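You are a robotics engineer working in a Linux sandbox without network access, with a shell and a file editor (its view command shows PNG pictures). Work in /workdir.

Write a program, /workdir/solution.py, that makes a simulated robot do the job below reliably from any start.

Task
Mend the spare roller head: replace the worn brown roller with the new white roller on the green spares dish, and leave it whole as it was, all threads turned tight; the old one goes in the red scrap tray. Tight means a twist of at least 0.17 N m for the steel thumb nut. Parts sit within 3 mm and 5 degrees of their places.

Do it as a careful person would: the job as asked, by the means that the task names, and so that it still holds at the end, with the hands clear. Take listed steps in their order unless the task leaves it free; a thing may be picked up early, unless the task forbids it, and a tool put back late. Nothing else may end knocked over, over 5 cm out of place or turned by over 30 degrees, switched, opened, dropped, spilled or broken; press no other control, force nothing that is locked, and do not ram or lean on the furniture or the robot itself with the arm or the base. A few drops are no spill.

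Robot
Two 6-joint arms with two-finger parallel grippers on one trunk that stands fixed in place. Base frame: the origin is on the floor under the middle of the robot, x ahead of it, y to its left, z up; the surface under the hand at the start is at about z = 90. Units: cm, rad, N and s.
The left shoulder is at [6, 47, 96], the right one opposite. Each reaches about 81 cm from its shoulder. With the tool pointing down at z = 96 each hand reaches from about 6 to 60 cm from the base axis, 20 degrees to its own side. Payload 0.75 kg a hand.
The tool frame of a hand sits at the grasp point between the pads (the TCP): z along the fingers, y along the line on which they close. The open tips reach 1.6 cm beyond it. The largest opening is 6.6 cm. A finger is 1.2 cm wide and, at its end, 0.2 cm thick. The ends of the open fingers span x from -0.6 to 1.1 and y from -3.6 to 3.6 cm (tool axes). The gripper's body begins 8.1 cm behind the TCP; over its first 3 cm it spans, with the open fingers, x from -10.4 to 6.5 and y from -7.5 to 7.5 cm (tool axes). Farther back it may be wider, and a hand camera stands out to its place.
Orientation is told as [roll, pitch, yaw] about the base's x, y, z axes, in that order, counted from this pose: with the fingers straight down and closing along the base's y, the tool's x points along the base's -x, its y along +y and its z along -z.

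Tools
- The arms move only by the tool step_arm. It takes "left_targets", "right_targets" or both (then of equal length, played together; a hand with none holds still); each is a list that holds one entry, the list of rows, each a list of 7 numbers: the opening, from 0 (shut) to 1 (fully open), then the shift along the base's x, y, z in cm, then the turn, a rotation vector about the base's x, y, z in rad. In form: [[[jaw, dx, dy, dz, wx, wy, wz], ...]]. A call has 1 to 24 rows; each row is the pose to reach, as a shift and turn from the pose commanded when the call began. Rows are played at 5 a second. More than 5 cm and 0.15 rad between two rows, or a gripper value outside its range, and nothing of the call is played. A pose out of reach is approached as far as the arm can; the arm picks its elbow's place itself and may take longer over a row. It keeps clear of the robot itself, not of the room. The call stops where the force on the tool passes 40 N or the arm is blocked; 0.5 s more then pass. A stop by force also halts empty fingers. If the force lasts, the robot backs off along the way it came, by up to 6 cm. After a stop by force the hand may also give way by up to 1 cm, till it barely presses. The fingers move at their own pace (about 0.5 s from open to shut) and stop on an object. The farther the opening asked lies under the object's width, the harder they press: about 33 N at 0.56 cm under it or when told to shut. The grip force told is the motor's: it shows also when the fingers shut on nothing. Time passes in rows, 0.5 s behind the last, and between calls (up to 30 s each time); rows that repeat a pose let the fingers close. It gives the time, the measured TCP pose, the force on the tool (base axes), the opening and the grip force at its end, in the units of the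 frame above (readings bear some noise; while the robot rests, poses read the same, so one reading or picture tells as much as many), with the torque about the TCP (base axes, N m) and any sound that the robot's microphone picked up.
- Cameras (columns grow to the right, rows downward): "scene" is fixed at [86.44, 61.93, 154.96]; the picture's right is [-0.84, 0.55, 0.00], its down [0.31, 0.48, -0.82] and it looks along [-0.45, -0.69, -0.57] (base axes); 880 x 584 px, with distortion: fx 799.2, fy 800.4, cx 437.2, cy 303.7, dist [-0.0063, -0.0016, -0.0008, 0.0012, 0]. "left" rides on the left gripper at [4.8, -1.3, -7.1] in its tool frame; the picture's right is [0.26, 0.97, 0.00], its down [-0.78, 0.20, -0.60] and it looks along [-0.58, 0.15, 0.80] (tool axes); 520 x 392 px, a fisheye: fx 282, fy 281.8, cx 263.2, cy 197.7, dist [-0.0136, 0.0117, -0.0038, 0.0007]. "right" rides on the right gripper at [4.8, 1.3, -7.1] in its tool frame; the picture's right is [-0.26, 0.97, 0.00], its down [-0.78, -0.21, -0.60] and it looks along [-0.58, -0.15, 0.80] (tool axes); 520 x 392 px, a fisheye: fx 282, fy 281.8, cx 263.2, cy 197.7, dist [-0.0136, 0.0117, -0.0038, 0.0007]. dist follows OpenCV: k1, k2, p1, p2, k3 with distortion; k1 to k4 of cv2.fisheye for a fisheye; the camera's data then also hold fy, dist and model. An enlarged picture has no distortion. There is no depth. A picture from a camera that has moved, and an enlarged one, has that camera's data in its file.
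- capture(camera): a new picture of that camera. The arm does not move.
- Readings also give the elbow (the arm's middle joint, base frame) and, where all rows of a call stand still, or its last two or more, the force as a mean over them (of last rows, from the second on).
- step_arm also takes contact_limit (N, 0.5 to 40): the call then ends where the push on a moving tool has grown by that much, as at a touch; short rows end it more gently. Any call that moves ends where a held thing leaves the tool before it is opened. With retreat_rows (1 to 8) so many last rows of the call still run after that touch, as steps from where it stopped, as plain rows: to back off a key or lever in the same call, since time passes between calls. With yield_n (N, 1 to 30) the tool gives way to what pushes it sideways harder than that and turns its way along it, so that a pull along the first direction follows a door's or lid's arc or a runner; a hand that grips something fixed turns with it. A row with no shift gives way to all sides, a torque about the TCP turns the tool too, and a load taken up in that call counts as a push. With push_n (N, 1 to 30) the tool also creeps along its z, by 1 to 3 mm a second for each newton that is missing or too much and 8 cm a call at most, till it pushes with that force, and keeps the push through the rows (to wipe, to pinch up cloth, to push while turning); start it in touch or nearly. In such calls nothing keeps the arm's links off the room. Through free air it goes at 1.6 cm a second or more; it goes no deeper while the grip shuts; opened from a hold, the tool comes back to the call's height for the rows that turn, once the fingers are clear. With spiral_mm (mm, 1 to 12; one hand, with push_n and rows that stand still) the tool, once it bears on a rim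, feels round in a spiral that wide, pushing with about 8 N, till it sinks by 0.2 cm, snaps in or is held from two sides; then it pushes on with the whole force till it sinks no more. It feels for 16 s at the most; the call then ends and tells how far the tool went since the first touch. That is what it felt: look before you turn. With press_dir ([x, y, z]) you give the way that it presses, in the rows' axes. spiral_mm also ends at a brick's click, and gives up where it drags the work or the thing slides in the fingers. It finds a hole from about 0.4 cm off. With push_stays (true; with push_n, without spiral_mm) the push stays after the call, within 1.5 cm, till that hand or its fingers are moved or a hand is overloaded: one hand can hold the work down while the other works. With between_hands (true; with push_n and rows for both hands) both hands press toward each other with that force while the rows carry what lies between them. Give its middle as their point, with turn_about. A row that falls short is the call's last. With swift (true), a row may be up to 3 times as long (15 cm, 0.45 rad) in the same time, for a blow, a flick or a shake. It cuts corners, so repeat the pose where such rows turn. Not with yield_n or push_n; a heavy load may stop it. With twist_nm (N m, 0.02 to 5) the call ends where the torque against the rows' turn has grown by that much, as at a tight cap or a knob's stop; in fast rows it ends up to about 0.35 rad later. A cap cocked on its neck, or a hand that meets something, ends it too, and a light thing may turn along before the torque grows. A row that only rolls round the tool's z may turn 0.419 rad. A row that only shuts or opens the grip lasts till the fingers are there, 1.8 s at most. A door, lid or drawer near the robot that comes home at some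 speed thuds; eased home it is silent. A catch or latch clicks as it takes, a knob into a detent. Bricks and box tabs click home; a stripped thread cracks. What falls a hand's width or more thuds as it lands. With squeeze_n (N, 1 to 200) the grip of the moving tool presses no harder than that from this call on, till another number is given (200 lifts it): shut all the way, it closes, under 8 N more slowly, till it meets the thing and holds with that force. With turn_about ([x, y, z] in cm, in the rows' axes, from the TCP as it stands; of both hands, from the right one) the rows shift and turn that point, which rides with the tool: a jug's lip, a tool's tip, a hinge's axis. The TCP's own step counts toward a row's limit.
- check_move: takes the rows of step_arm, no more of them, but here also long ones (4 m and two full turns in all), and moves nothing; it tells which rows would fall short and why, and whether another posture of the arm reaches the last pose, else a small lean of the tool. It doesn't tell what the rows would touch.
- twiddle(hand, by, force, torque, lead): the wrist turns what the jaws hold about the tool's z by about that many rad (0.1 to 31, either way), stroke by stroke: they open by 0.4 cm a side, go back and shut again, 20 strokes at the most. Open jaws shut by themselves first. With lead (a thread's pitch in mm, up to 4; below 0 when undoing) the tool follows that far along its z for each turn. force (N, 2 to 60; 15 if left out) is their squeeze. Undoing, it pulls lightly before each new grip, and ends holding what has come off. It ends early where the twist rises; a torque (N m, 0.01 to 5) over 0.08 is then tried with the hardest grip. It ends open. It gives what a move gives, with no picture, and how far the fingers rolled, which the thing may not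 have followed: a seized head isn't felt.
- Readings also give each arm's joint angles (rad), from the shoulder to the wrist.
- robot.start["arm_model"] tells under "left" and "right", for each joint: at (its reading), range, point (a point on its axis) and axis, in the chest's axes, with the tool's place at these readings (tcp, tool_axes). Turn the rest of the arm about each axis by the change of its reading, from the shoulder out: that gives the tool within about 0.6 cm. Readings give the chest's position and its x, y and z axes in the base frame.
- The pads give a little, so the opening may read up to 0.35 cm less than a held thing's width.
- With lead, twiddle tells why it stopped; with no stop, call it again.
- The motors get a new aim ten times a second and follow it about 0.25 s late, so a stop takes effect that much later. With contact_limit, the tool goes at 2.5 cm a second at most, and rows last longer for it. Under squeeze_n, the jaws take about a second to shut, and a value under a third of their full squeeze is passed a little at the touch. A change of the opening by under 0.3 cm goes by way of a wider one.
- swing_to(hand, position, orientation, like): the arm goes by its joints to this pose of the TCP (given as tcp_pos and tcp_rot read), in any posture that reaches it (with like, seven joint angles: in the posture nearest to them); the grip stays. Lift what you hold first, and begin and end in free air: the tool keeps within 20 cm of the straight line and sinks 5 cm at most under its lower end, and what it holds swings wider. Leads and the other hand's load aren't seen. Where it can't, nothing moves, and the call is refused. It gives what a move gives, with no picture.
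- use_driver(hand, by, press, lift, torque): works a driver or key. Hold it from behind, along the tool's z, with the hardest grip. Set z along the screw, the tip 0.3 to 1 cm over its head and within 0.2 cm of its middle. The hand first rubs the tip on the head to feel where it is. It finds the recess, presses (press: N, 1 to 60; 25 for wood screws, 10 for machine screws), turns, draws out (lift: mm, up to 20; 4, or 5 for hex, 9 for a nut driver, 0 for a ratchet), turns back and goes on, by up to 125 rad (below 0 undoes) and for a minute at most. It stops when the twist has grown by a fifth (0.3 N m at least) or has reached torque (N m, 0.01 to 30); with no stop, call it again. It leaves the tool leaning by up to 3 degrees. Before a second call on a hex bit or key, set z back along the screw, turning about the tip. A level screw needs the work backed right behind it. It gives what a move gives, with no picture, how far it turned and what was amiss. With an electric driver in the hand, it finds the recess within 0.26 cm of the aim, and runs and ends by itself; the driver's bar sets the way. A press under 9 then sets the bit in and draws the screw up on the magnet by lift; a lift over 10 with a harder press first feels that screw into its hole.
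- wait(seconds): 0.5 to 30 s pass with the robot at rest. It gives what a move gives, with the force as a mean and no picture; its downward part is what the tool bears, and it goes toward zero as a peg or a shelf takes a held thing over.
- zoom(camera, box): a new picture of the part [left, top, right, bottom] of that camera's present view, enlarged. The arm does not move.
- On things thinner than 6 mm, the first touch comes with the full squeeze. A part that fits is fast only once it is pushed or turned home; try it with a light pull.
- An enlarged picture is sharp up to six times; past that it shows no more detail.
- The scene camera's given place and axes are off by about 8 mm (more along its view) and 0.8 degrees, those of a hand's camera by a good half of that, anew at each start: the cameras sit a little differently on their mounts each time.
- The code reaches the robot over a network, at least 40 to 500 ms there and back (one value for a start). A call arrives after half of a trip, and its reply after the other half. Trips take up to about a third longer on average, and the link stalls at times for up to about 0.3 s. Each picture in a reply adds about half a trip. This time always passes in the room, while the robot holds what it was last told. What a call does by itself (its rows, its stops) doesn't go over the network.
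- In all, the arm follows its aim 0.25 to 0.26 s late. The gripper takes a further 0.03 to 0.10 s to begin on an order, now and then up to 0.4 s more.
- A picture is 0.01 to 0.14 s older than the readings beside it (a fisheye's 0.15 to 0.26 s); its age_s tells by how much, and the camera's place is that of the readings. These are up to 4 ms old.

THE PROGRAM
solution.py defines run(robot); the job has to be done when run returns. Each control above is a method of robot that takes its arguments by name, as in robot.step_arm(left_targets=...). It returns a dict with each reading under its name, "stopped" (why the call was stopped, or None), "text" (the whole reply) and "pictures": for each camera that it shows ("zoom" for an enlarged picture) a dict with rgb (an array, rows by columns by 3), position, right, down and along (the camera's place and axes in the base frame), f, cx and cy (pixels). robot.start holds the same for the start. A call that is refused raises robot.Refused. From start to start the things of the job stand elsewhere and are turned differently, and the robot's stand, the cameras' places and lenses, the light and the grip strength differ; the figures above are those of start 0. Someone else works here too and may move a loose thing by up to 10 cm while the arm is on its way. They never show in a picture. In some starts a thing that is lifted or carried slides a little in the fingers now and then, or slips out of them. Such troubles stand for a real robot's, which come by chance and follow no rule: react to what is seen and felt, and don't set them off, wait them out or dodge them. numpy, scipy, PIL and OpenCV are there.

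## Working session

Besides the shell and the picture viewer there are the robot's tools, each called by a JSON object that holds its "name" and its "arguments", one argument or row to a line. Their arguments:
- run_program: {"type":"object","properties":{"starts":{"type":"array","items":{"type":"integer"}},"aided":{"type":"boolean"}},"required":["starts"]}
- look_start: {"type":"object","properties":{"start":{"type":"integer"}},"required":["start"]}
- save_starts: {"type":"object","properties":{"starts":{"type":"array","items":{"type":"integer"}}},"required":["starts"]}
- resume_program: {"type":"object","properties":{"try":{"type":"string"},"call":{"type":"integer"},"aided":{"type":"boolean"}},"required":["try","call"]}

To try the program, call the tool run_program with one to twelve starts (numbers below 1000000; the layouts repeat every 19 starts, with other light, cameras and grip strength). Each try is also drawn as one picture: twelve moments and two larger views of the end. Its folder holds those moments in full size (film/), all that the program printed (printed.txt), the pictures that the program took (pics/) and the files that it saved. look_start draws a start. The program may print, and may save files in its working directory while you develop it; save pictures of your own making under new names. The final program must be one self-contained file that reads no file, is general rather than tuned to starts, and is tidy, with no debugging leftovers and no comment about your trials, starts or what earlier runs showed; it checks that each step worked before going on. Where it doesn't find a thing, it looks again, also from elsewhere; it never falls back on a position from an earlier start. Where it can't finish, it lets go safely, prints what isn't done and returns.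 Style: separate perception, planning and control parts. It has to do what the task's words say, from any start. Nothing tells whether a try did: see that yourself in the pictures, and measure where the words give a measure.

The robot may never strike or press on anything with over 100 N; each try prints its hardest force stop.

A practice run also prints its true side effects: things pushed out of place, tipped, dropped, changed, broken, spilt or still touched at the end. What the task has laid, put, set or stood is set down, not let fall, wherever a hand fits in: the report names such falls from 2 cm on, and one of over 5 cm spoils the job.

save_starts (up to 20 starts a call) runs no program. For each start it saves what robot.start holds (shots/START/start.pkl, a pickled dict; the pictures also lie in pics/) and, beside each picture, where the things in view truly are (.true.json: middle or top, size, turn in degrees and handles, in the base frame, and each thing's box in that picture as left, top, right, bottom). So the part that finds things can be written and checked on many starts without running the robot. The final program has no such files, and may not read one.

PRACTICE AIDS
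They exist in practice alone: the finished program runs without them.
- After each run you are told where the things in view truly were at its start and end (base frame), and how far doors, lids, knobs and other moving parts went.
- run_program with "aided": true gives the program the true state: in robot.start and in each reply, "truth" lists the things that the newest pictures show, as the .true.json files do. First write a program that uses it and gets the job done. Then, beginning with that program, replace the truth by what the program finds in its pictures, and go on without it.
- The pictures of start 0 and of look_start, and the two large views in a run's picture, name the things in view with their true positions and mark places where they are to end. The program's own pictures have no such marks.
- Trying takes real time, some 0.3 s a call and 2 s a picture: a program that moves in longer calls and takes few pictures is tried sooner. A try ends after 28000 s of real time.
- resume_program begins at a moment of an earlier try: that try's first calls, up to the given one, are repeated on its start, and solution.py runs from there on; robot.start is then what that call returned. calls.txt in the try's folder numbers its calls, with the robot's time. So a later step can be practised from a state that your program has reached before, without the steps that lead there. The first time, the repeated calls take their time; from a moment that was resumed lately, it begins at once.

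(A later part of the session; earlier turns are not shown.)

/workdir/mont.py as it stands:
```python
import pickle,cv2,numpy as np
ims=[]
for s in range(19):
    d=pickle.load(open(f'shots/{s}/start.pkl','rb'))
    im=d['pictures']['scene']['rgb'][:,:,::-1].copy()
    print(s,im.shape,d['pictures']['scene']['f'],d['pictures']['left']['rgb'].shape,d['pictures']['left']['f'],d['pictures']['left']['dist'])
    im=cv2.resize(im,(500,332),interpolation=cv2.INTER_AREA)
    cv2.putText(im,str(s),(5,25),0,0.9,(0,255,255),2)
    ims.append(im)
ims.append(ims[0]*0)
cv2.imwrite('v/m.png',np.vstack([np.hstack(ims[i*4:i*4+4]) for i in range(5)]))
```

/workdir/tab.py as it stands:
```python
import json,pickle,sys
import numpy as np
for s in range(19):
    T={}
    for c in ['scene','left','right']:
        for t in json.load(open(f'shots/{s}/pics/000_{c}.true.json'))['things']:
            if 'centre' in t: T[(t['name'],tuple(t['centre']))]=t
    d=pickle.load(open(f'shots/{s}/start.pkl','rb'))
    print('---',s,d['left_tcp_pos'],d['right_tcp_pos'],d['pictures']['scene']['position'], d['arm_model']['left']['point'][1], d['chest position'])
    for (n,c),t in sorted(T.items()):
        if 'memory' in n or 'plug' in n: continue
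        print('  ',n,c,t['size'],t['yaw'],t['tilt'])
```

```bash
cd /workdir/dev; cat m40_arm.py m50_plan.py
```

```text
# ======================================================================================
# Control: one arm, with its calibration and a servo that allows for joint friction
# ======================================================================================

SHOULDER, ELBOW = 1, 2
FINE_JOINTS = [1, 3, 4, 5]
MOST_ROWS, ROLL_STEP = 24, 0.41
FULL_SQUEEZE = 200


class Setback(Exception):
    """A step did not work as planned."""


def pose_error(target, actual):
    """Shift and turn, in the base's axes, that lead from one pose to another."""
    return np.r_[target[:3, 3] - actual[:3, 3], turn_vector(target[:3, :3] @ actual[:3, :3].T)]


def shifted(p, error):
    return pose(p[:3, 3] + error[:3], turn(error[3:]) @ p[:3, :3])


def raised(p, height):
    return pose(UP * height) @ p


class Kinematics:
    def __init__(self, model, chest):
        self.moving = [i for i, (low, high) in enumerate(model["range"]) if high > low]
        self.home = np.array(model["at"])[self.moving]
        self.limits = np.array(model["range"])[self.moving]
        self.points = apply(chest, np.array(model["point"])[self.moving])
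        self.axes = unit(np.array(model["axis"])[self.moving] @ chest[:3, :3].T)
        self.tool = chest @ pose(model["tcp"], Rotation.from_matrix(np.transpose(model["tool_axes"])).as_matrix())
        self.shoulder = self.points[SHOULDER]
        self.hand_length = np.linalg.norm(self.tool[:3, 3] - self.points[4])
        self.span = (np.linalg.norm(self.points[ELBOW] - self.shoulder)
                     + np.linalg.norm(self.points[4] - self.points[ELBOW]))

    def forward(self, joints):
        """The tool's pose and its Jacobian."""
        chain, points, axes = np.eye(4), [], []
        for point, axis, rotation in zip(self.points, self.axes, turn(self.axes * (joints - self.home)[:, None])):
            points.append(apply(chain, point))
            axes.append(chain[:3, :3] @ axis)
            chain = chain @ pose(point - rotation @ point, rotation)
        tool = chain @ self.tool
        return tool, np.c_[np.cross(axes, tool[:3, 3] - np.array(points)), axes].T

    def solve(self, target, joints, rounds=30):
        """Joint angles near the given ones that bring the tool to a pose, or as close as they can."""
        scale = np.array([1, 1, 1, 20, 20, 20.0])
        for _ in range(rounds):
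            tool, jacobian = self.forward(joints)
            error, jacobian = pose_error(target, tool) * scale, jacobian * scale[:, None]
            if np.abs(error).max() < 1e-3:
                break
            step = np.linalg.solve(jacobian.T @ jacobian + 0.1 * np.eye(6), jacobian.T @ error)
            joints = (joints + step / max(1, np.abs(step).max() / 0.3)).clip(*self.limits.T)
        return joints


class Calibration:
    """Where the tool truly is for a reading: joint offsets, a shift of the base and of the tool."""

    SPREAD = np.r_[0.01, 0.01, 0.01, 0.04, 0.04, 0.04, 1.0, 1.0, 0.4, 0.005, 0.005, 0.02,
                   0.05, 0.05, 0.08, 0.003, 0.003, 0.003]
    NOISE = np.diag(np.r_[[0.03] * 3, [0.002] * 3] ** 2)

    def __init__(self, kinematics):
        self.kinematics = kinematics
        self.state, self.covariance = np.zeros(18), np.diag(self.SPREAD ** 2)

    def correct(self, joints, reading, state=None):
        state = self.state if state is None else state
        bent = self.kinematics.forward(joints + state[:6])[0] @ inverse(self.kinematics.forward(joints)[0])
        return nudge(state[6:12]) @ bent @ reading @ nudge(state[12:])

    def slope(self, joints, reading):
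        back = inverse(self.correct(joints, reading))
        return np.array([as_vector(back @ self.correct(joints, reading, self.state + 1e-5 * axis)) * 1e5
                         for axis in np.eye(18)]).T

    def doubt(self, joints, reading):
        """The covariance of the corrected pose, in the tool's frame."""
        slope = self.slope(joints, reading)
        return slope @ self.covariance @ slope.T + self.NOISE

    def learn(self, joints, reading, seen, covariance):
        self.covariance = self.covariance + np.diag((0.03 * self.SPREAD) ** 2)
        slope = self.slope(joints, reading)
        gain = self.covariance @ slope.T @ np.linalg.inv(slope @ self.covariance @ slope.T + covariance + self.NOISE)
        self.state = self.state + gain @ as_vector(inverse(self.correct(joints, reading)) @ seen)
        self.covariance = (np.eye(18) - gain @ slope) @ self.covariance


class Link:
    """The robot, and its latest readings."""

    def __init__(self, robot):
        self.robot, self.readings = robot, robot.start

    def call(self, name, **arguments):
        reply = getattr(self.robot, name)(**arguments)
        if "left_tcp_pos" in reply:
            self.readings = reply
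        return reply


class Friction:
    """A joint moves once its command leads it by `sag` plus or minus `play`; both are learnt on the way."""

    NOISE = np.array([0.0015, 0.003, 0.004, 0.0015, 0.003, 0.004])
    DRIFT = np.array([0.002, 0.015, 0.015, 0.002, 0.004, 0.002])

    def __init__(self):
        self.sag, self.play = np.zeros(6), np.array([0.0045, 0.012, 0.009, 0.0015, 0.002, 0.002])
        self.covariance = np.array([np.diag([sag, 0.4 * play]) ** 2 for sag, play in zip(self.DRIFT + 0.003, self.play)])

    def lead(self, direction):
        return self.sag + direction * self.play

    def learn(self, lead, moved, direction):
        self.covariance[:, 0, 0] += self.DRIFT ** 2 * (np.abs(moved[1:5]).sum() + 0.002)
        for joint in np.flatnonzero((moved * direction > 0.004) & (np.abs(direction) > 0.9)):
            slope, covariance = np.array([1, direction[joint]]), self.covariance[joint]
            gain = covariance @ slope / (slope @ covariance @ slope + self.NOISE[joint] ** 2)
            step = gain * (lead - self.lead(direction))[joint]
            self.sag[joint] += step[0]
            self.play[joint] = max(self.play[joint] + step[1], 0.0005)
            self.covariance[joint] = covariance - np.outer(gain, slope) @ covariance
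        slack = self.play + 2 * self.NOISE
        self.sag = self.sag.clip(lead - slack, lead + slack)


class Arm:
    """`aim` is the commanded pose, `reading` the measured one and `tool` the calibrated one."""

    def __init__(self, link, side):
        start = link.robot.start
        self.link, self.side = link, side
        chest = pose(start["chest position"], np.transpose(start["chest axes"]))
        self.kinematics = Kinematics(start["arm_model"][side], chest)
        self.calibration, self.friction = Calibration(self.kinematics), Friction()
        self.aim, self.aim_known, self.jaw = self.reading, False, FULL_OPENING
        self.lens = Picture(start["pictures"][side])
        self.mount = inverse(self.lens.place) @ self.reading

    def value(self, name):
        return np.array(self.link.readings[f"{self.side}_{name}"], float)

    @property
    def joints(self):
        return self.value("joint angles")[self.kinematics.moving]

    @property
    def reading(self):
        return pose(self.value("tcp_pos"), Rotation.from_euler("xyz", self.value("tcp_rot")).as_matrix() @ TOOL_DOWN)

    @property
    def opening(self):
        return float(self.value("gripper_width"))

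    @property
    def tool(self):
        return self.calibration.correct(self.joints, self.reading)

    @property
    def camera(self):
        return self.tool @ inverse(self.mount)

    def reading_at(self, joints):
        return self.kinematics.forward(joints)[0] @ inverse(self.kinematics.forward(self.joints)[0]) @ self.reading

    def joints_at(self, reading, near=None):
        model = reading @ inverse(self.reading) @ self.kinematics.forward(self.joints)[0]
        return self.kinematics.solve(model, self.joints if near is None else near)

    def joints_for(self, target, near=None):
        """The joint angles, as they would read, at which the tool truly has a pose."""
        joints = self.joints if near is None else near
        for _ in range(3):
            reading = self.reading_at(joints)
            joints = self.joints_at(target @ inverse(self.calibration.correct(joints, reading)) @ reading, joints)
        return joints

    def capture(self):
        return Picture(self.link.call("capture", camera=self.side)["pictures"][self.side])

    def zoom(self, point, radius):
        """An enlarged picture of a ball around a point, which is given in the camera's frame."""
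        lens = self.lens
        half = np.clip(lens.focal[0] * radius / np.linalg.norm(point), 45, 150)
        middle = lens.project(np.asarray(point)).clip(half, np.array([lens.width, lens.height]) - half)
        box = [int(v) for v in (*(middle - half), *(middle + half))]
        return Picture(self.link.call("zoom", camera=self.side, box=box)["pictures"]["zoom"])

    def swing(self, target):
        """Go by the joints to a pose as read, which also makes the commanded pose known."""
        angles = Rotation.from_matrix(target[:3, :3] @ TOOL_DOWN).as_euler("xyz")
        self.link.call("swing_to", hand=self.side, position=target[:3, 3].tolist(), orientation=angles.tolist(),
                       like=self.value("joint angles").tolist())
        self.aim, self.aim_known = target, True

    def send(self, aims, jaws=None, **options):
        """Play commanded poses as rows; tell why the call was stopped, if it was."""
        jaws = [self.jaw] * len(aims) if jaws is None else jaws
        rows = [[min(jaw / FULL_OPENING, 1.0), *pose_error(aim, self.aim).tolist()] for jaw, aim in zip(jaws, aims)]
        lead = pose_error(self.aim, self.reading)
        stopped = self.link.call("step_arm", **{f"{self.side}_targets": [rows]}, **options)["stopped"]
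        self.aim, self.jaw = aims[-1], jaws[-1]
        if stopped:
            self.aim, self.aim_known = shifted(self.reading, lead), False
        return stopped

    def move(self, aims, jaws=None, **options):
        """Like `send`, for rows that nothing should stop."""
        stopped = self.send(aims, jaws, **options)
        if stopped:
            raise Setback(f"the {self.side} arm was {stopped}")

    def grip(self, squeeze=FULL_SQUEEZE):
        self.move([self.aim], [0.0], squeeze_n=squeeze)

    def release(self, opening):
        """Take the strain off the joints, then open."""
        rest = self.aim_for(np.zeros(6))
        self.send([rest] * 3, [self.jaw, self.jaw, opening])

    def travel(self, *targets, pace=3.5, free=True):
        """Go straight from pose to pose at `pace` cm a row; `free` tells that nothing is touched on the way."""
        aims, goal = [self.aim], self.joints
        for target in targets:
            before, goal = goal, self.joints_for(target, goal)
            course = pose_error(self.reading_at(goal), self.reading_at(before))
            direction = np.tanh(np.linalg.lstsq(self.kinematics.forward(goal)[1], course, rcond=None)[0] / 0.008)
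            start = aims[-1]
            step = pose_error(self.reading_at(goal + self.friction.lead(direction)), start)
            count = int(max(np.linalg.norm(step[:3]) / pace, np.linalg.norm(step[3:]) / 0.13)) + 1
            aims += [shifted(start, step * k / count) for k in [*range(1, count + 1), count]]
        for first in range(1, len(aims), MOST_ROWS):
            self.move(aims[first:first + MOST_ROWS])
        if free:
            self.friction.learn(self.joints_at(self.aim) - self.joints, self.joints - before, direction)

    def command_for(self, change):
        """The command that turns some joints by small angles, and leaves the others in the middle of their play."""
        return self.joints + change + self.friction.lead(np.tanh(change / 0.003))

    def aim_for(self, change):
        return self.reading_at(self.command_for(change))

    def steer(self, change, free=True):
        before, start, end = self.joints, self.aim, self.aim_for(change)
        step = pose_error(end, start)
        count = int(max(np.linalg.norm(step[:3]) / 0.7, np.linalg.norm(step[3:]) / 0.1)) + 1
        # The robot ignores an aim that is very close to the last one; a slight roll makes it count.
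        self.move([shifted(start, step * k / count) for k in range(1, count)] + [end @ upright(0, 0, 0, 0.015), end])
        if free:
            self.friction.learn(self.joints_at(self.aim) - self.joints, self.joints - before, np.tanh(change / 0.003))

    def fine_change(self, shift, point=(0, 0, 0), yaw=0.0):
        """The turn of shoulder and wrist alone that shifts a point of the tool and yaws it."""
        tool, jacobian = self.kinematics.forward(self.joints)
        jacobian[:3] += np.cross(jacobian[3:].T, tool[:3, :3] @ point).T
        change = np.zeros(6)
        change[FINE_JOINTS] = np.linalg.solve(jacobian[np.ix_([0, 1, 2, 5], FINE_JOINTS)], [*shift, yaw])
        return change

    def correction(self, target, point):
        """The turn of the joints towards a pose. Small errors are left to shoulder and wrist: the rest stay stuck."""
        error = pose_error(target @ pose(point), self.tool @ pose(point))
        if np.linalg.norm(error[:2]) > 0.4 or np.linalg.norm(error[3:5]) > 0.025:
            return self.joints_for(target) - self.joints
        return self.fine_change(0.8 * error[:3] * (1, 1, abs(error[2]) > 0.07), point, error[5])

    def settle(self, target, point=(0, 0, 0), across=0.12, height=0.12, yaw=0.03, tries=5):
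        """Bring a point of the tool to where a pose puts it; return what is left of the distance."""
        for attempt in range(tries + 1):
            error = pose_error(target @ pose(point), self.tool @ pose(point))
            left = np.abs([np.linalg.norm(error[:2]), error[2], np.linalg.norm(error[3:5]), error[5]])
            say('      s',error[:3],np.degrees(error[3:]),'j2 %.2f'%self.joints[2],self.friction.sag[1:3]*1e3,self.friction.play[1:3]*1e3)
            if attempt == tries or (left < (across, height, 0.035, yaw)).all():
                return np.linalg.norm(error[:3])
            self.steer(self.correction(target, point))

    def press(self, point, depth):
        """Command a point of the tool down by `depth`; return how far it went."""
        before = apply(self.tool, point)[2]
        self.steer(self.fine_change(-UP * depth, point), free=False)
        return before - apply(self.tool, point)[2]

    def feel_around(self, point, goal, radius):
        """Press a point of the tool towards a goal below it while the wrist draws a spiral around that goal."""
        base = self.joints + self.friction.lead(np.eye(6)[SHOULDER])
        shift = goal - apply(self.tool, point)
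        share = np.sqrt(np.arange(1, 17) / 16)
        turns = radius * share * np.exp(5j * np.pi * share)
        offsets = np.r_[0, 0, turns, turns[-1] * np.array([0.6j, -0.4, -0.2j, 0])]
        shifts = [shift * (1, 1, 0.5)] + [shift + (z.real, z.imag, 0) for z in offsets]
        self.move([self.reading_at(base + self.fine_change(step, point)) for step in shifts])

    def rolled(self, command, angle, point, step=ROLL_STEP):
        """Aims that roll the wrist on from commanded joint angles, anticlockwise from above, about a point of the tool."""
        count = int(abs(angle) / step) + 1
        start, aims = apply(self.reading_at(command), point), []
        for k in range(1, count + 1):
            joints = command + np.eye(6)[5] * angle * k / count
            drift = apply(self.reading_at(joints), point) - start
            aims.append(self.reading_at(joints - self.fine_change(drift, point)))
        return aims


# ======================================================================================
# Planning: what stands where, and how a hand gets to it
# ======================================================================================

SAFE_Z = BENCH_Z + 13.2
LEAST_ELBOW = 0.33


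class Part:
    """A loose part. Fingertips grip it `grip_z` above its underside; `turn_period` is 0 if it is round."""

    def __init__(self, name, shape, radius, height, width, grip_z, seat, entry=None, turn_period=0.0, seated=True):
        self.name, self.shape, self.radius, self.height = name, shape, radius, height
        self.width, self.grip_z, self.turn_period = width, grip_z, turn_period
        self.seat, self.entry, self.seated = pose(seat), entry, seated
        self.place = None


class Scene:
    def __init__(self):
        self.head = self.tray = None
        self.head_touched = False
        self.nuts = [Part("thumb nut", nut_shape, 1.25, 1.6, 2.45, 0.4, (0, y, NUT_SEAT), STUD_TOP)
                     for y in (STUD_Y, -STUD_Y)]
        self.cover = Part("cover", cover_shape, 7.1, 0.9, 5.4, 0.15, (0, 0, COVER_SEAT), STUD_TOP, np.pi)
        self.plate = Part("rotor plate", plate_shape, 2.9, 1.9, 1.6, 0.8, (0, 0, PLATE_SEAT), PIN_TOP, 2 * np.pi / 3)
        self.rollers = [Part("roller", roller_shape, 0.8, 2.2, 1.6, 0.8, (*pin, ROLLER_SEAT), PIN_TOP) for pin in PINS]
        self.new = Part("new roller", roller_shape, 0.8, 2.2, 1.6, 0.8, (0, 0, 0), PIN_TOP, seated=False)
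        self.parts = [*self.nuts, self.cover, self.plate, *self.rollers, self.new]
        self.old = None

    def place_of(self, part):
        return self.head @ part.seat if part.seated else part.place

    def head_solids(self, without=None):
        return head_shape() + [solid for part in self.parts if part.seated and part is not without
                               for solid in part.shape(*part.seat[:3, 3])]


def bearing(arm, point):
    """The direction from an arm's shoulder to a point."""
    x, y = (point - arm.kinematics.shoulder)[:2]
    return np.arctan2(y, x)


def leaning(arm, target, lean):
    """A tool pose tipped about its origin, the fingers away from the shoulder."""
    angle = bearing(arm, target[:3, 3])
    return shifted(target, np.r_[0, 0, 0, lean * np.sin(angle), -lean * np.cos(angle), 0])


def hand_pose(arm, point, yaw=None, lean=0.0, tool_point=(0, 0, 0)):
    """The fingers down with `tool_point` at `point`; without a yaw, the wrist is not rolled."""
    yaw = bearing(arm, point) if yaw is None else yaw
    return leaning(arm, pose(point, turn(UP * yaw) @ TOOL_DOWN), lean) @ inverse(pose(tool_point))


def lean_needed(arm, target, elbow=LEAST_ELBOW):
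    """How much further a pose has to be tipped for the elbow to stay bent."""
    kinematics = arm.kinematics
    shoulder = apply(nudge(arm.calibration.state[6:12]), kinematics.shoulder)
    for lean in np.arange(0, 1.2, 0.005):
        wrist = apply(leaning(arm, target, lean), (0, 0, -kinematics.hand_length))
        if np.linalg.norm(wrist - shoulder) < kinematics.span * np.cos(elbow / 2):
            break
    return lean


def within_reach(arm, target, elbow=LEAST_ELBOW):
    return leaning(arm, target, lean_needed(arm, target, elbow))


def overhead(arm, target):
    """The pose above a pose at which the hand and its load clear all things."""
    return within_reach(arm, raised(target, max(SAFE_Z - target[2, 3], 0)))
```

```bash
cd /workdir/dev; cat m60_job.py x_common.py x8.py x9.py
```

```text
# ======================================================================================
# Control: one hand's work with the parts
# ======================================================================================

PAD_X = 0.35
PAD = np.array([PAD_X, 0, FINGER_TIP_Z - 0.4])
NUT_PITCH, THREAD_LENGTH = 0.125, 0.6
WRIST_RANGE = 2.8
LIGHT_SQUEEZE = 14
TIGHTENING_TWIST, LEAST_TWIST = 0.27, 0.2


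class Hand:
    """An arm with its camera; `grip` is the pose of the held part in the tool's frame."""

    def __init__(self, link, side, scene):
        self.arm, self.scene = Arm(link, side), scene
        self.load = self.grip = None

    # ---- looking ----

    def in_front(self, *also):
        """What may hide things from this hand's camera."""
        arm = self.arm
        load = [(self.load.shape(), arm.mount @ self.grip, 0.1)] if self.load else []
        return [(finger_shape(arm.opening), arm.mount, 0.1), *load, *also]

    def calibrate_mount(self):
        arm = self.arm
        picture = arm.zoom(np.array([0, 0, 10.0]), 6.0)
        fit = fit_fingers(picture, inverse(picture.place) @ arm.reading)
        say('mount',arm.side,fit.support)
        if fit.support > 0.9:
            arm.mount = fit.place
        return fit.support > 0.9

    def sight_head(self):
        arm, scene = self.arm, self.scene
        guess = inverse(arm.camera) @ scene.head
        fit = fit_head(arm.capture(), scene.head_solids(), guess, apply(inverse(scene.head), arm.tool[:3, 3]),
                       self.in_front())
        if fit is None:
            raise Setback("the roller head is not where it was")
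        e=pose_error(scene.head @ inverse(fit.place) @ arm.mount,arm.tool); say('   head sup %.2f'%fit.support,e[:3],np.degrees(e[3:]))
        if scene.head_touched:
            seen = arm.camera @ fit.place
            scene.head, scene.head_touched = upright(*seen[:2, 3], BENCH_Z, yaw_of(seen)), False
        tool_in_head = inverse(fit.place) @ arm.mount
        carry = adjoint(inverse(tool_in_head))
        arm.calibration.learn(arm.joints, arm.reading, scene.head @ tool_in_head, carry @ fit.covariance @ carry.T)

    def sight_part(self, part, doubt=1.0):
        arm = self.arm
        guess = inverse(arm.camera) @ part.place
        picture = arm.zoom(apply(guess, UP * part.height / 2), part.radius + 1.5 + doubt)
        head = (self.scene.head_solids(), inverse(arm.camera) @ self.scene.head, 0.1)
        fit = fit_part(picture, part, guess, doubt, self.in_front(head))
        say('   part',part.name,'sup %.2f'%fit.support,fit.count,as_vector(inverse(guess)@fit.place))
        if fit.support < 0.4:
            raise Setback(f"the {part.name} is not where it was")
        seen = arm.camera @ fit.place
        part.place = upright(*seen[:3, 3], yaw_of(seen))

    def sight_load(self):
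        arm, part = self.arm, self.load
        guess = arm.mount @ self.grip
        picture = arm.zoom(apply(guess, UP * part.height / 2), part.radius + 1.5)
        fit = fit_load(picture, part, guess, [(finger_shape(arm.opening), arm.mount, 0.08)])
        say('   load',part.name,'sup %.2f'%fit.support,fit.count,as_vector(inverse(guess)@fit.place),arm.opening)
        self.grip = inverse(arm.mount) @ fit.place

    # ---- moving ----

    def go(self, target):
        """Up, across and down."""
        arm = self.arm
        route = [overhead(arm, target), target] if target[2, 3] < SAFE_Z - 0.3 else [target]
        if np.linalg.norm((target - arm.tool)[:2, 3]) < 1.5:
            route = [target]
        elif arm.tool[2, 3] < SAFE_Z - 0.5:
            route.insert(0, overhead(arm, arm.tool))
        if not arm.aim_known:
            arm.travel(within_reach(arm, raised(arm.tool, 2.0)), free=False)
            arm.swing(arm.aim)
        arm.travel(*route)

    def tool_for(self, place):
        """The tool's pose that puts the load at a place; a round part is turned as suits the arm."""
        if not self.load.turn_period:
            natural = hand_pose(self.arm, place[:3, 3]) @ self.grip
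            place = upright(*place[:3, 3], yaw_of(natural))
        return place @ inverse(self.grip)

    def grasp_pose(self, part, lean):
        arm, place = self.arm, self.scene.place_of(part)
        point, yaw = apply(place, UP * part.grip_z), None
        if part is self.scene.cover:
            yaw = bearing(arm, point) + wrap(yaw_of(place) + np.pi / 2 - bearing(arm, point), np.pi)
        return hand_pose(arm, point, yaw, lean, (PAD_X, 0, FINGER_TIP_Z))

    def take(self, part, lean=0.0):
        arm, scene = self.arm, self.scene
        arm.jaw = min(part.width + 1.8, FULL_OPENING)
        self.go(within_reach(arm, raised(self.grasp_pose(part, lean), part.height + 1.0)))
        if part.seated:
            self.sight_head()
        else:
            self.sight_part(part)
        target = self.grasp_pose(part, lean)
        arm.settle(raised(target, part.height + 0.5), across=0.3, height=0.8, tries=2)
        arm.travel(target, pace=1.0)
        say('   settle',arm.settle(target, (0, 0, FINGER_TIP_Z), across=0.15))
        arm.grip()
        say('   gripped',part.name,arm.opening,arm.value('grasp_force'))
        if abs(arm.opening - part.width + 0.1) > 0.3:
            arm.release(min(part.width + 1.8, FULL_OPENING))
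            raise Setback(f"the fingers missed the {part.name}")
        if not self.lift(part, scene.place_of(part)):
            raise Setback(f"the {part.name} does not lift")

    def lift(self, part, place):
        """Raise the gripped part clear of its pins or studs; if it is held back, let go and tell so."""
        arm, scene = self.arm, self.scene
        grip, start = inverse(arm.tool) @ place, arm.tool
        if part is scene.cover:
            grip[1, 3] = 0
        scene.head_touched |= part.seated
        rise = BENCH_Z + part.entry + 0.8 - place[2, 3] if part.seated else 1.0
        while True:
            before = arm.tool[2, 3]
            step = min(before - start[2, 3] + 1.4, rise + 0.3)
            arm.travel(within_reach(arm, raised(start, step), 0.25), pace=0.5, free=False)
            say('   lifted',(arm.tool-start)[:3,3],'of',rise,arm.value('contact_force'),arm.opening)
            if arm.tool[2, 3] - start[2, 3] > rise - 0.4:
                self.load, self.grip = part, grip
                part.seated, part.place = False, None
                self.sight_load()
                return True
            if arm.tool[2, 3] - before < 0.3:
                break
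        arm.travel(start, pace=0.5, free=False)
        arm.release(min(part.width + 1.2, FULL_OPENING))
        return False

    def bear_down(self):
        """Lower the load until it stands on something."""
        for _ in range(6):
            went=self.arm.press(self.grip[:3, 3], 0.6); say('   went',went)
            if went < 0.3:
                return
        raise Setback(f"nothing bears the {self.load.name}")

    def let_go(self):
        arm, part = self.arm, self.load
        seen = arm.tool @ self.grip
        part.place = upright(*seen[:3, 3], yaw_of(seen))
        self.load = None
        arm.release(min(part.width + 1.2, FULL_OPENING))
        arm.travel(within_reach(arm, raised(arm.tool, part.height + 0.8)), pace=1.0)

    def set_down(self, place):
        self.go(within_reach(self.arm, self.tool_for(raised(place, 1.5))))
        self.arm.travel(self.tool_for(raised(place, 0.3)), pace=0.7)
        self.bear_down()
        self.let_go()

    def height_on_head(self):
        return apply(self.arm.tool, self.grip[:3, 3])[2] - BENCH_Z

    def slip_on(self):
        """Find the pins or studs with the load's holes."""
        arm, scene, part = self.arm, self.scene, self.load
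        for attempt in range(12):
            if attempt % 3 == 0:
                above = raised(scene.head @ part.seat, part.entry + 1.2 - part.seat[2, 3])
                self.go(within_reach(arm, self.tool_for(above), 0.25))
                self.sight_load()
                self.sight_head()
            entry = raised(scene.head @ part.seat, part.entry - part.seat[2, 3])
            point = self.grip[:3, 3]
            left=arm.settle(self.tool_for(raised(entry, 0.3)), point, across=0.08, height=0.15, yaw=0.008)
            a=as_vector(inverse(entry)@arm.tool@self.grip)
            arm.feel_around(point, entry[:3, 3] - UP * 0.4, 0.3 + 0.03 * attempt)
            say('   hover',a,'felt',as_vector(inverse(entry)@arm.tool@self.grip))
            scene.head_touched = True
            if self.height_on_head() < part.entry - 0.2:
                return
            arm.steer(arm.fine_change(UP * 0.3, point), free=False)
        raise Setback(f"the {part.name} does not go on")

    def fit_on(self):
        arm, part = self.arm, self.load
        self.slip_on()
        for _ in range(5):
            point, gap = self.grip[:3, 3], self.height_on_head() - part.seat[2, 3]
            say('   gap',gap,arm.value('contact_force'))
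            if gap < 0.15:
                break
            arm.travel(raised(arm.tool, -min(gap, 1.0)), pace=0.4, free=False)
            if self.height_on_head() - part.seat[2, 3] > max(gap - 0.4, 0.15):
                say('   stuck',self.height_on_head() - part.seat[2, 3])
                arm.feel_around(point, apply(arm.tool, point) - UP * 0.5, 0.35)
        self.bear_down()
        say('   gap',self.height_on_head() - part.seat[2, 3])
        self.let_go()
        part.seated = True

    # ---- thumb nuts ----

    def nut_lean(self, nut):
        top = apply(self.scene.head @ nut.seat, UP * (THREAD_LENGTH + nut.grip_z + FINGER_TIP_Z))
        return lean_needed(self.arm, hand_pose(self.arm, top))

    def nut_pose(self, nut, height):
        """The tool on the axis of a nut that stands `height` above its seat."""
        point = apply(self.scene.head @ nut.seat, UP * (height + nut.grip_z + 0.4))
        return hand_pose(self.arm, point, None, self.nut_lean(nut), PAD)

    def reach_for_nut(self, nut, height):
        arm = self.arm
        arm.jaw = nut.width + 1.5
        self.go(within_reach(arm, raised(self.nut_pose(nut, height), 2.3)))
        self.sight_head()
        arm.travel(self.nut_pose(nut, height), pace=1.0)
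        say('   settle',arm.settle(self.nut_pose(nut, height), PAD, across=0.15))
        self.scene.head_touched = True

    def as_rolled(self, target):
        """A pose turned about the pads' middle to where the wrist is rolled now."""
        return target @ pose(PAD) @ upright(0, 0, 0, yaw_of(inverse(target) @ self.arm.tool)) @ pose(-PAD)

    def wind_back(self, target, wrist):
        """Open, and roll the wrist to an angle while the tool comes back onto the nut's axis."""
        arm = self.arm
        rest, command = arm.aim_for(np.zeros(6)), arm.command_for(arm.correction(self.as_rolled(target), PAD))
        aims = [rest, rest, rest, arm.reading_at(command), *arm.rolled(command, wrist - arm.joints[5], PAD)]
        arm.move(aims, [arm.jaw] + [4.6] * (len(aims) - 1))
        arm.settle(self.as_rolled(target), PAD, across=0.2, height=0.22, yaw=1.0, tries=3)

    def stroke(self, angle, bias, squeeze, **options):
        """Grip and roll the wrist; the command stands `bias` above the middle of the joints' play."""
        arm = self.arm
        command = arm.command_for(np.zeros(6)) + arm.fine_change(UP * bias)
        aims = [arm.aim, *arm.rolled(command, angle, PAD)]
        a=apply(arm.tool,PAD)
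        s=arm.send(aims, [0.0] * len(aims), squeeze_n=squeeze, **options)
        say('   stroke',apply(arm.tool,PAD)-a,arm.opening,arm.value('contact_force'),arm.value('torque'),'%.2f'%arm.joints[5],s and s[:90])
        return s

    def unscrew(self, nut):
        arm, height = self.arm, 0.0
        say('lean',self.nut_lean(nut))
        self.reach_for_nut(nut, height)
        for count in range(14):
            self.wind_back(self.nut_pose(nut, height), -WRIST_RANGE)
            if count == 0:
                self.stroke(0.5, 0.0, FULL_SQUEEZE)
            self.stroke(WRIST_RANGE - arm.joints[5], 0.1 if count < 4 else -0.2, LIGHT_SQUEEZE)
            height = min(height + NUT_PITCH * WRIST_RANGE / np.pi, THREAD_LENGTH)
            if count >= 6:
                self.wind_back(self.nut_pose(nut, height), 0.0)
                arm.grip()
                if self.lift(nut, raised(self.scene.head @ nut.seat, height)):
                    return
        raise Setback("a thumb nut does not come off")

    def screw_on(self, nut):
        arm, height = self.arm, THREAD_LENGTH
        self.slip_on()
        say('   went',arm.press(self.grip[:3, 3], 0.4),self.height_on_head())
        self.load, nut.seated = None, True
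        self.stroke(-WRIST_RANGE - arm.joints[5], -0.7, LIGHT_SQUEEZE)
        for _ in range(10):
            self.wind_back(self.nut_pose(nut, height), WRIST_RANGE)
            self.arm.link.call('capture',camera='scene'); tr('nut')
            if self.stroke(-2 * WRIST_RANGE, -0.2, LIGHT_SQUEEZE, twist_nm=0.12):
                break
            height = max(height - NUT_PITCH * WRIST_RANGE / np.pi, 0.0)
        self.wind_back(self.nut_pose(nut, 0.0), 0.0)

    def tighten(self, nut):
        arm = self.arm
        for twist in (TIGHTENING_TWIST, TIGHTENING_TWIST, LEAST_TWIST, LEAST_TWIST):
            self.reach_for_nut(nut, 0.0)
            arm.grip()
            j=arm.joints[5]
            stopped = arm.send(arm.rolled(arm.command_for(np.zeros(6)), -0.8, PAD, 0.1), twist_nm=twist)
            say('   tighten',twist,arm.joints[5]-j,stopped,arm.value('torque'),arm.value('grasp_force'))
            arm.release(nut.width + 1.5)
            if stopped and "torque" in stopped:
                return
        raise Setback("a thumb nut does not get tight")

import pickle,time,traceback
LOG=open('log.txt','w'); np.set_printoptions(precision=3,suppress=True,linewidth=200)
T0=time.time()
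def say(*a): print(*a,file=LOG,flush=True)
def truth(r,name): return [t for t in r.get('truth',[]) if t['name']==name and 'centre' in t]
def down(p,yaw=0,lean=0): return pose(p,turn(UP*yaw)@turn([0,-lean,0])@TOOL_DOWN)
def extra(r): return [l for l in r['text'].split('\n') if not l.startswith(('left','right','chest','time'))]
def szoom(link,p,hw=50):
    sc=Picture(link.robot.start['pictures']['scene']); u,v=sc.project(apply(inverse(sc.place),p)); link.call('zoom',camera='scene',box=[int(b) for b in (u-hw,v-hw,u+hw,v+hw)])
_call=Link.call
TRUE={}
def _counted(self,name,**a):
    self.n=getattr(self,'n',0)+1
    r=_call(self,name,**a)
    for t in r.get('truth',[]):
        if 'centre' in t and any(k in t['name'] for k in('roller','nut','cover','plate','tray')): TRUE.setdefault(self.n,[]).append(t)
    if 'sound' in r.get('text','') or 'heard' in r.get('text',''): say('   SOUND',extra(r))
    return r
Link.call=_counted
def tr(*names):
    if TRUE:
        n=max(TRUE); say('   truth#%d'%n,[(t['name'].split()[-1],t['centre'],t['yaw'],t['tilt']) for t in TRUE[n] if any(k in t['name'] for k in names)])
class _P(pickle.Pickler):
    def persistent_id(self,o):
        if callable(o) and getattr(o,'__module__',0)==__name__ and globals().get(getattr(o,'__name__',''),0) is o: return 'C'+o.__name__
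        if o is ROBOT[0]: return 'R'
class _U(pickle.Unpickler):
    def persistent_load(self,p): return ROBOT[0] if p=='R' else globals()[p[1:]]
ROBOT=[None]
def checkpoint(link,name,obj):
    ROBOT[0]=link.robot; r=link.readings
    link.readings={k:v for k,v in r.items() if k!='pictures'}
    with open('ck_%s.pkl'%name,'wb') as f: _P(f).dump(obj)
    say('CHECKPOINT',name,'call',link.n,'t',r['time_s'],'real %.0f'%(time.time()-T0))
def restore(robot,path):
    ROBOT[0]=robot
    return _U(open('/workdir/runs/'+path,'rb')).load()
RESUME=None
def run(robot):
    if RESUME:
        link,scene,L,R,first=restore(robot,RESUME); link.readings=robot.start
    else:
        link=Link(robot); scene=Scene(); L=Hand(link,'left',scene); R=Hand(link,'right',scene); first=0
        H=truth(robot.start,'spare roller head')[0]['centre']; scene.head=W=upright(H[0],H[1],90)
        N=[t['centre'] for t in truth(robot.start,'white roller') if t['centre'][2]<93][0]; scene.new.place=upright(N[0],N[1],90)
        scene.old=scene.rollers[0]; scene.new.seat=scene.old.seat
        R.arm.swing(down([28,-35,115])); L.arm.swing(down(apply(W,[-3,18,11])))
        L.calibrate_mount()
        L.arm.travel(down(apply(W,[-4,2,15]),-.5)); L.sight_head()
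    W=scene.head; A,B=scene.nuts
    def spot(x,y): return upright(*apply(W,[x,y,0]))
    def off(p,x,y): L.take(p); L.set_down(spot(x,y))
    def nut_off(n,x,y): L.unscrew(n); L.set_down(spot(x,y))
    def on(p):
        pl=p.place; L.take(p,lean_needed(L.arm,hand_pose(L.arm,pl[:3,3]+UP*3.5),0.6)); L.fit_on()
    def nut_on(n): L.take(n,L.nut_lean(n)); L.screw_on(n)
    steps=[lambda:nut_off(A,-4,12),lambda:nut_off(B,3,12),lambda:off(scene.cover,5,24),lambda:off(scene.plate,-4,19),lambda:off(scene.old,-4,26),
           lambda:on(scene.new),lambda:on(scene.plate),lambda:on(scene.cover),lambda:nut_on(B),lambda:L.tighten(B),lambda:nut_on(A),lambda:L.tighten(A)]
    for i in range(first,len(steps)):
        try: steps[i]()
        except Setback as e: say('SETBACK',e); return
        except Exception: say(traceback.format_exc()); return
        link.call('capture',camera='scene'); tr('nut','head','plate','roller')
        checkpoint(link,str(i+1),(link,scene,L,R,i+1))
    L.go(down(apply(W,[-4,2,18]),-.5))
def run(robot):
    link=Link(robot); scene=Scene(); L=Hand(link,'left',scene); R=Hand(link,'right',scene); a=L.arm
    H=truth(robot.start,'spare roller head')[0]['centre']; scene.head=W=upright(H[0],H[1],90)
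    data=[]
    def shot(h,tag):
        r=link.call('capture',camera=h.arm.side); data.append(dict(tag=tag,pic=r['pictures'][h.arm.side],camera=h.arm.camera,mount=h.arm.mount,truth=r.get('truth')))
    R.arm.swing(down([28,-35,115]))
    a.swing(down([30,24,117],-0.2)); shot(L,'s')
    for p,yaw in (([31,10,115],-0.3),([40,20,115],-0.1)):
        a.travel(within_reach(a,down(p,yaw),0.6)); shot(L,'s')
    a.travel(down(apply(W,[-1,17,11]))); L.calibrate_mount()
    a.travel(within_reach(a,down(apply(W,[-4,2,15]),-.5),0.5)); L.sight_head()
    a.travel(within_reach(a,down(apply(W,[-3,5,20]),-.3),0.5)); L.sight_head(); shot(L,'c')
    for p,yaw in (([1,16,21],0),([6,5,21],-.3),([0,-6,21],-.6),([6,-6,21],-1.0)):
        a.travel(within_reach(a,down(apply(W,p),yaw),0.6)); shot(L,'c')
    pickle.dump(data,open('data.pkl','wb'))
    if abs(H[0]-38)+abs(H[1]-15)>1 and abs(H[0]-43)+abs(H[1]-10)>1: return
    nut=scene.nuts[0] if H[0]<40 else scene.nuts[1]
    L.reach_for_nut(nut,0); L.wind_back(L.nut_pose(nut,0),-WRIST_RANGE); L.stroke(0.5,0,FULL_SQUEEZE); L.stroke(WRIST_RANGE-a.joints[5],0.1,LIGHT_SQUEEZE)
    L.wind_back(L.nut_pose(nut,0.1),-WRIST_RANGE); L.stroke(3.0,0.1,LIGHT_SQUEEZE)
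    for k in range(3):
        L.wind_back(L.nut_pose(nut,0.1),WRIST_RANGE); s=L.stroke(-2*WRIST_RANGE,-0.1,LIGHT_SQUEEZE,twist_nm=0.13)
        if s: break
    L.wind_back(L.nut_pose(nut,0.0),0.3)
    for tw in (0.27,0.27,0.2):
        L.reach_for_nut(nut,0.15); a.grip(); j=a.joints[5]; t0=a.value('torque')
        s=a.send(a.rolled(a.command_for(np.zeros(6)),-0.8,PAD,0.1),twist_nm=tw)
        say('tighten',tw,a.joints[5]-j,s and s[:80],t0,a.value('torque')); a.release(4.0)
    L.reach_for_nut(nut,0.15); a.grip()
    c=a.command_for(np.zeros(6))
    for aim in a.rolled(c,-0.9,PAD,0.1):
        a.send([aim]); say('step %.3f'%a.joints[5],a.value('torque'),a.opening)
    a.release(4.0); a.grip(); c=a.command_for(np.zeros(6))
    for aim in a.rolled(c,0.6,PAD,0.06):
        a.send([aim]); say('undo %.3f'%a.joints[5],a.value('torque'),a.opening)
```

View /workdir/start0/pics/000_scene.png

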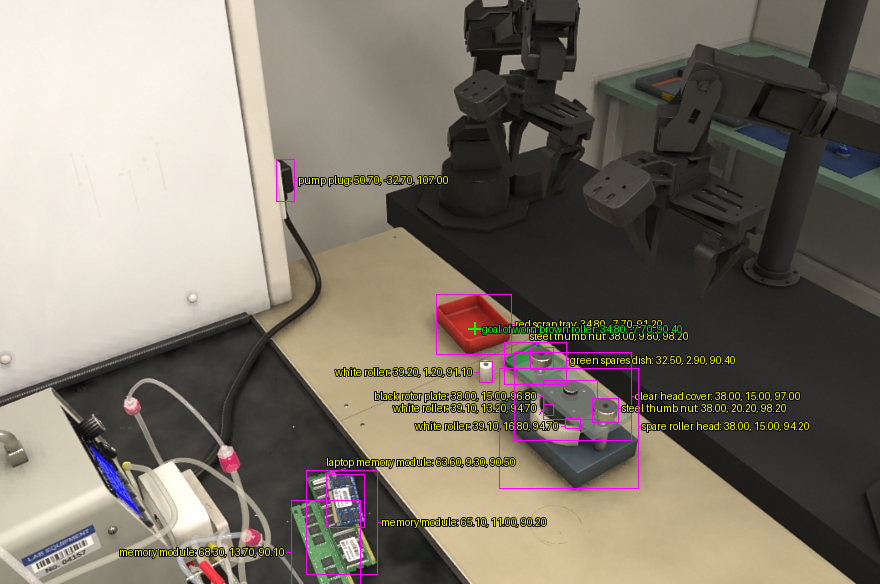

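```bash
cd /workdir; cat dev/sv.py dev/mont.py dev/dbg.py dev/sc2.py; cat shots/0/pics/000_scene.true.json | head -c 3000; ls shots/0 shots/0/pics; ls tab.py
```

```text
from dbg import *
STARTS=(0,3,7,9,12,15,16,17)
def views(s):
    out=[]
    for d in pickle.load(open(f'../runs/022_start{s}/data.pkl','rb')):
        v=View(Picture(d['pic']),d['camera'],[(finger_shape(6.6),d['mount'],0.2)]); v.tag=d['tag']; out.append(v)
    return out
HEAD={0:(38,15),3:(43,10),7:(38,5),9:(48,15),12:(43,20),15:(33,15),16:(38,5),17:(38,20)}
NEW={0:(39.2,1.2),3:(41.4,-.9),7:(33.4,-13.2),9:(42.6,24.7),12:(39,33.5),15:(47.3,8.2),16:(38.5,-16.6),17:(51.8,19.2)}
TRAY={0:(34.8,-7.7),3:(50.6,-6.7),7:(44.3,-7.6),9:(49.9,-11.2),12:(44.8,-3.7),15:(42.8,-1.3),16:(46.1,-20),17:(44.9,-3.5)}
if __name__=='__main__':
    ims=[]
    for s in (7,9): ims+=[v.picture.rgb[:,:,::-1] for v in views(s)]
    cv2.imwrite('../v/a.png',grid(ims,4,390))
import sys,cv2,numpy as np
# mont.py out ncols width files...
out,n,w=sys.argv[1],int(sys.argv[2]),int(sys.argv[3])
ims=[]
for f in sys.argv[4:]:
    im=cv2.imread(f); h=int(im.shape[0]*w/im.shape[1]); im=cv2.resize(im,(w,h),interpolation=cv2.INTER_AREA if w<im.shape[1] else cv2.INTER_CUBIC)
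    cv2.putText(im,f.split('/')[-1][:-4],(3,14),0,0.5,(0,255,255),1); ims.append(im)
while len(ims)%n: ims.append(ims[0]*0)
rows=[]
for i in range(0,len(ims),n):
    H=max(x.shape[0] for x in ims[i:i+n])
    rows.append(np.hstack([np.pad(x,((0,H-x.shape[0]),(0,0),(0,0))) for x in ims[i:i+n]]))
cv2.imwrite(out,np.vstack(rows))
import json,glob,pickle,sys,os
for f in sorted(glob.glob('/workdir/dev/m[0-9]*.py')): exec(compile(open(f).read(),f,'exec'))
def loadpic(path):
    d=json.load(open(path[:-4]+'.json')); d['rgb']=cv2.imread(path)[:,:,::-1]; return Picture(d)
def overlay(pic,items,scale=2,spacing=0.08):
    im=cv2.resize(pic.rgb[:,:,::-1],None,fx=scale,fy=scale,interpolation=cv2.INTER_CUBIC).copy()
    cols=[(0,0,255),(0,255,0),(255,0,255),(255,128,0),(0,255,255)]
    for k,(solids,place,others) in enumerate(items):
        p,t,g=visible_edges(solids,place,others,spacing)
        px=pic.project(apply(place,p)); px=px[pic.contains(px,0)]
        q=np.round((px+.5)*scale-.5).astype(int)
        q=q[(q[:,0]<im.shape[1])&(q[:,1]<im.shape[0])]
        im[q[:,1],q[:,0]]=cols[k%5]
        if scale>=2:
            q=q[(q[:,0]<im.shape[1]-1)&(q[:,1]<im.shape[0]-1)]
            im[q[:,1]+1,q[:,0]]=cols[k%5]; im[q[:,1],q[:,0]+1]=cols[k%5]; im[q[:,1]+1,q[:,0]+1]=cols[k%5]
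    return im
def grid(ims,n,w=None):
    if w: ims=[cv2.resize(i,(w,int(i.shape[0]*w/i.shape[1])),interpolation=cv2.INTER_AREA) for i in ims]
    W=max(i.shape[1] for i in ims); ims=list(ims)
    while len(ims)%n: ims.append(ims[0]*0)
    rows=[]
    for i in range(0,len(ims),n):
        H=max(x.shape[0] for x in ims[i:i+n])
        rows.append(np.hstack([np.pad(x,((0,H-x.shape[0]),(0,W-x.shape[1]),(0,0))) for x in ims[i:i+n]]))
    return np.vstack(rows)
np.set_printoptions(precision=3,suppress=True,linewidth=160)
from dbg import *
import time
sc=Scene()
for s in range(int(sys.argv[1]),19,2):
    d=pickle.load(open(f'../shots/{s}/start.pkl','rb'))
    for c in('left','right'):
        j=json.load(open(f'../shots/{s}/pics/000_{c}.true.json')); T={t['name']:t for t in (j if isinstance(j,list) else j['things']) if 'centre' in t}
        pic=Picture(d['pictures'][c]); tool=pose(d[c+'_tcp_pos'],Rotation.from_euler('xyz',d[c+'_tcp_rot']).as_matrix()@TOOL_DOWN)
        t0=time.time(); v=View(pic,pic.place,[(finger_shape(6.6),inverse(pic.place)@tool,0.3)])
        f=find_head(v,sc.head_solids()); t1=time.time(); t=find_tray(v); t2=time.time()
        def err(p,n): return None if n not in T else np.round(p[:2,3]-T[n]['centre'][:2],1)
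        hs='-' if f is None else '%.2f %d %s yaw %.0f'%(f.support,f.count,err(pic.place@f.place,'spare roller head'),np.degrees(yaw_of(pic.place@f.place)))
        pk=CELLS[np.unravel_index(v.score.argmax(),v.score.shape)]; print(s,c[0],'pk %.2f'%v.score.max(),err(pose(pk),'spare roller head'),hs,'%.1fs'%(t1-t0))
{"time_s": 0.0, "things": [{"name": "white roller", "centre": [39.2, 1.2, 91.1], "size": [1.6, 1.6, 2.2], "yaw": -51.0, "tilt": 0, "foot_top_z": [90.0, 92.2], "box": [479, 361, 492, 382]}, {"name": "white roller", "centre": [39.1, 13.2, 94.7], "size": [1.6, 1.6, 2.2], "yaw": -90.0, "tilt": 0, "foot_top_z": [93.6, 95.8], "box": [543, 404, 553, 415]}, {"name": "white roller", "centre": [39.1, 16.8, 94.7], "size": [1.6, 1.6, 2.2], "yaw": -90.0, "tilt": 0, "foot_top_z": [93.6, 95.8], "box": [565, 418, 580, 428]}, {"name": "black rotor plate", "centre": [38.0, 15.0, 96.8], "size": [5.8, 5.8, 2.0], "yaw": -90.0, "tilt": 0, "foot_top_z": [95.8, 97.8], "box": [543, 380, 597, 419]}, {"name": "clear head cover", "centre": [38.0, 15.0, 97.0], "size": [13.2, 5.4, 0.9], "yaw": -90.0, "tilt": 0, "foot_top_z": [96.5, 97.4], "box": [514, 352, 631, 440]}, {"name": "steel thumb nut", "centre": [38.0, 20.2, 98.2], "size": [2.5, 2.5, 1.6], "yaw": -90.0, "tilt": 0, "foot_top_z": [97.4, 99.0], "box": [592, 398, 618, 422]}, {"name": "steel thumb nut", "centre": [38.0, 9.8, 98.2], "size": [2.5, 2.5, 1.6], "yaw": -90.0, "tilt": 0, "foot_top_z": [97.4, 99.0], "box": [530, 347, 553, 369]}, {"name": "worn brown roller", "centre": [35.9, 15.0, 94.7], "size": [1.6, 1.6, 2.2], "yaw": -90.0, "tilt": 0, "foot_top_z": [93.6, 95.8]}, {"name": "red scrap tray", "top": [34.8, -7.7, 90.4], "size": [8.2, 6.2], "yaw": -96.0}, {"name": "red scrap tray", "centre": [34.8, -7.7, 91.2], "size": [9.0, 7.0,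 2.5], "yaw": -96.0, "tilt": 0, "foot_top_z": [90.0, 92.5], "box": [436, 294, 511, 354]}, {"name": "spare roller head", "centre": [38.0, 15.0, 94.2], "size": [13.5, 9.0, 8.4], "yaw": -90.0, "tilt": 0, "foot_top_z": [90.0, 98.4], "box": [499, 368, 638, 488]}, {"name": "green spares dish", "centre": [32.5, 2.9, 90.4], "size": [6.0, 6.0, 0.9], "yaw": -85.0, "tilt": 0, "foot_top_z": [90.0, 90.9], "box": [504, 342, 566, 384]}, {"name": "pump plug", "centre": [50.7, -32.7, 107.0], "size": [3.6, 4.0, 4.5], "yaw": -90.0, "tilt": 90, "foot_top_z": [105.0, 109.0], "box": [276, 159, 294, 201]}, {"name": "laptop memory module", "centre": [63.6, 9.3, 90.5], "size": [6.8, 3.0, 0.3], "yaw": 72.0, "tilt": 2, "foot_top_z": [90.2, 90.7], "box": [326, 474, 364, 527]}, {"name": "memory module", "centre": [65.1, 11.0, 90.2], "size": [13.3, 3.2, 0.3], "yaw": -99.0, "tilt": 2, "foot_top_z": [90.0, 90.5], "box": [306, 470, 377, 574]}, {"name": "memory module", "centre": [68.3, 13.7, 90.1], "size": [13.3, 3.0, 0.2], "yaw": -99.0, "tilt": 0, "foot_top_z": [90.0, 90.2], "box": [291, 500, 360, 609]}]}shots/0:
pics
start.pkl

shots/0/pics:
000_left.json
000_left.png
000_left.true.json
000_right.json
000_right.png
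000_right.true.json
000_scene.json
000_scene.png
000_scene.true.json
tab.py
```

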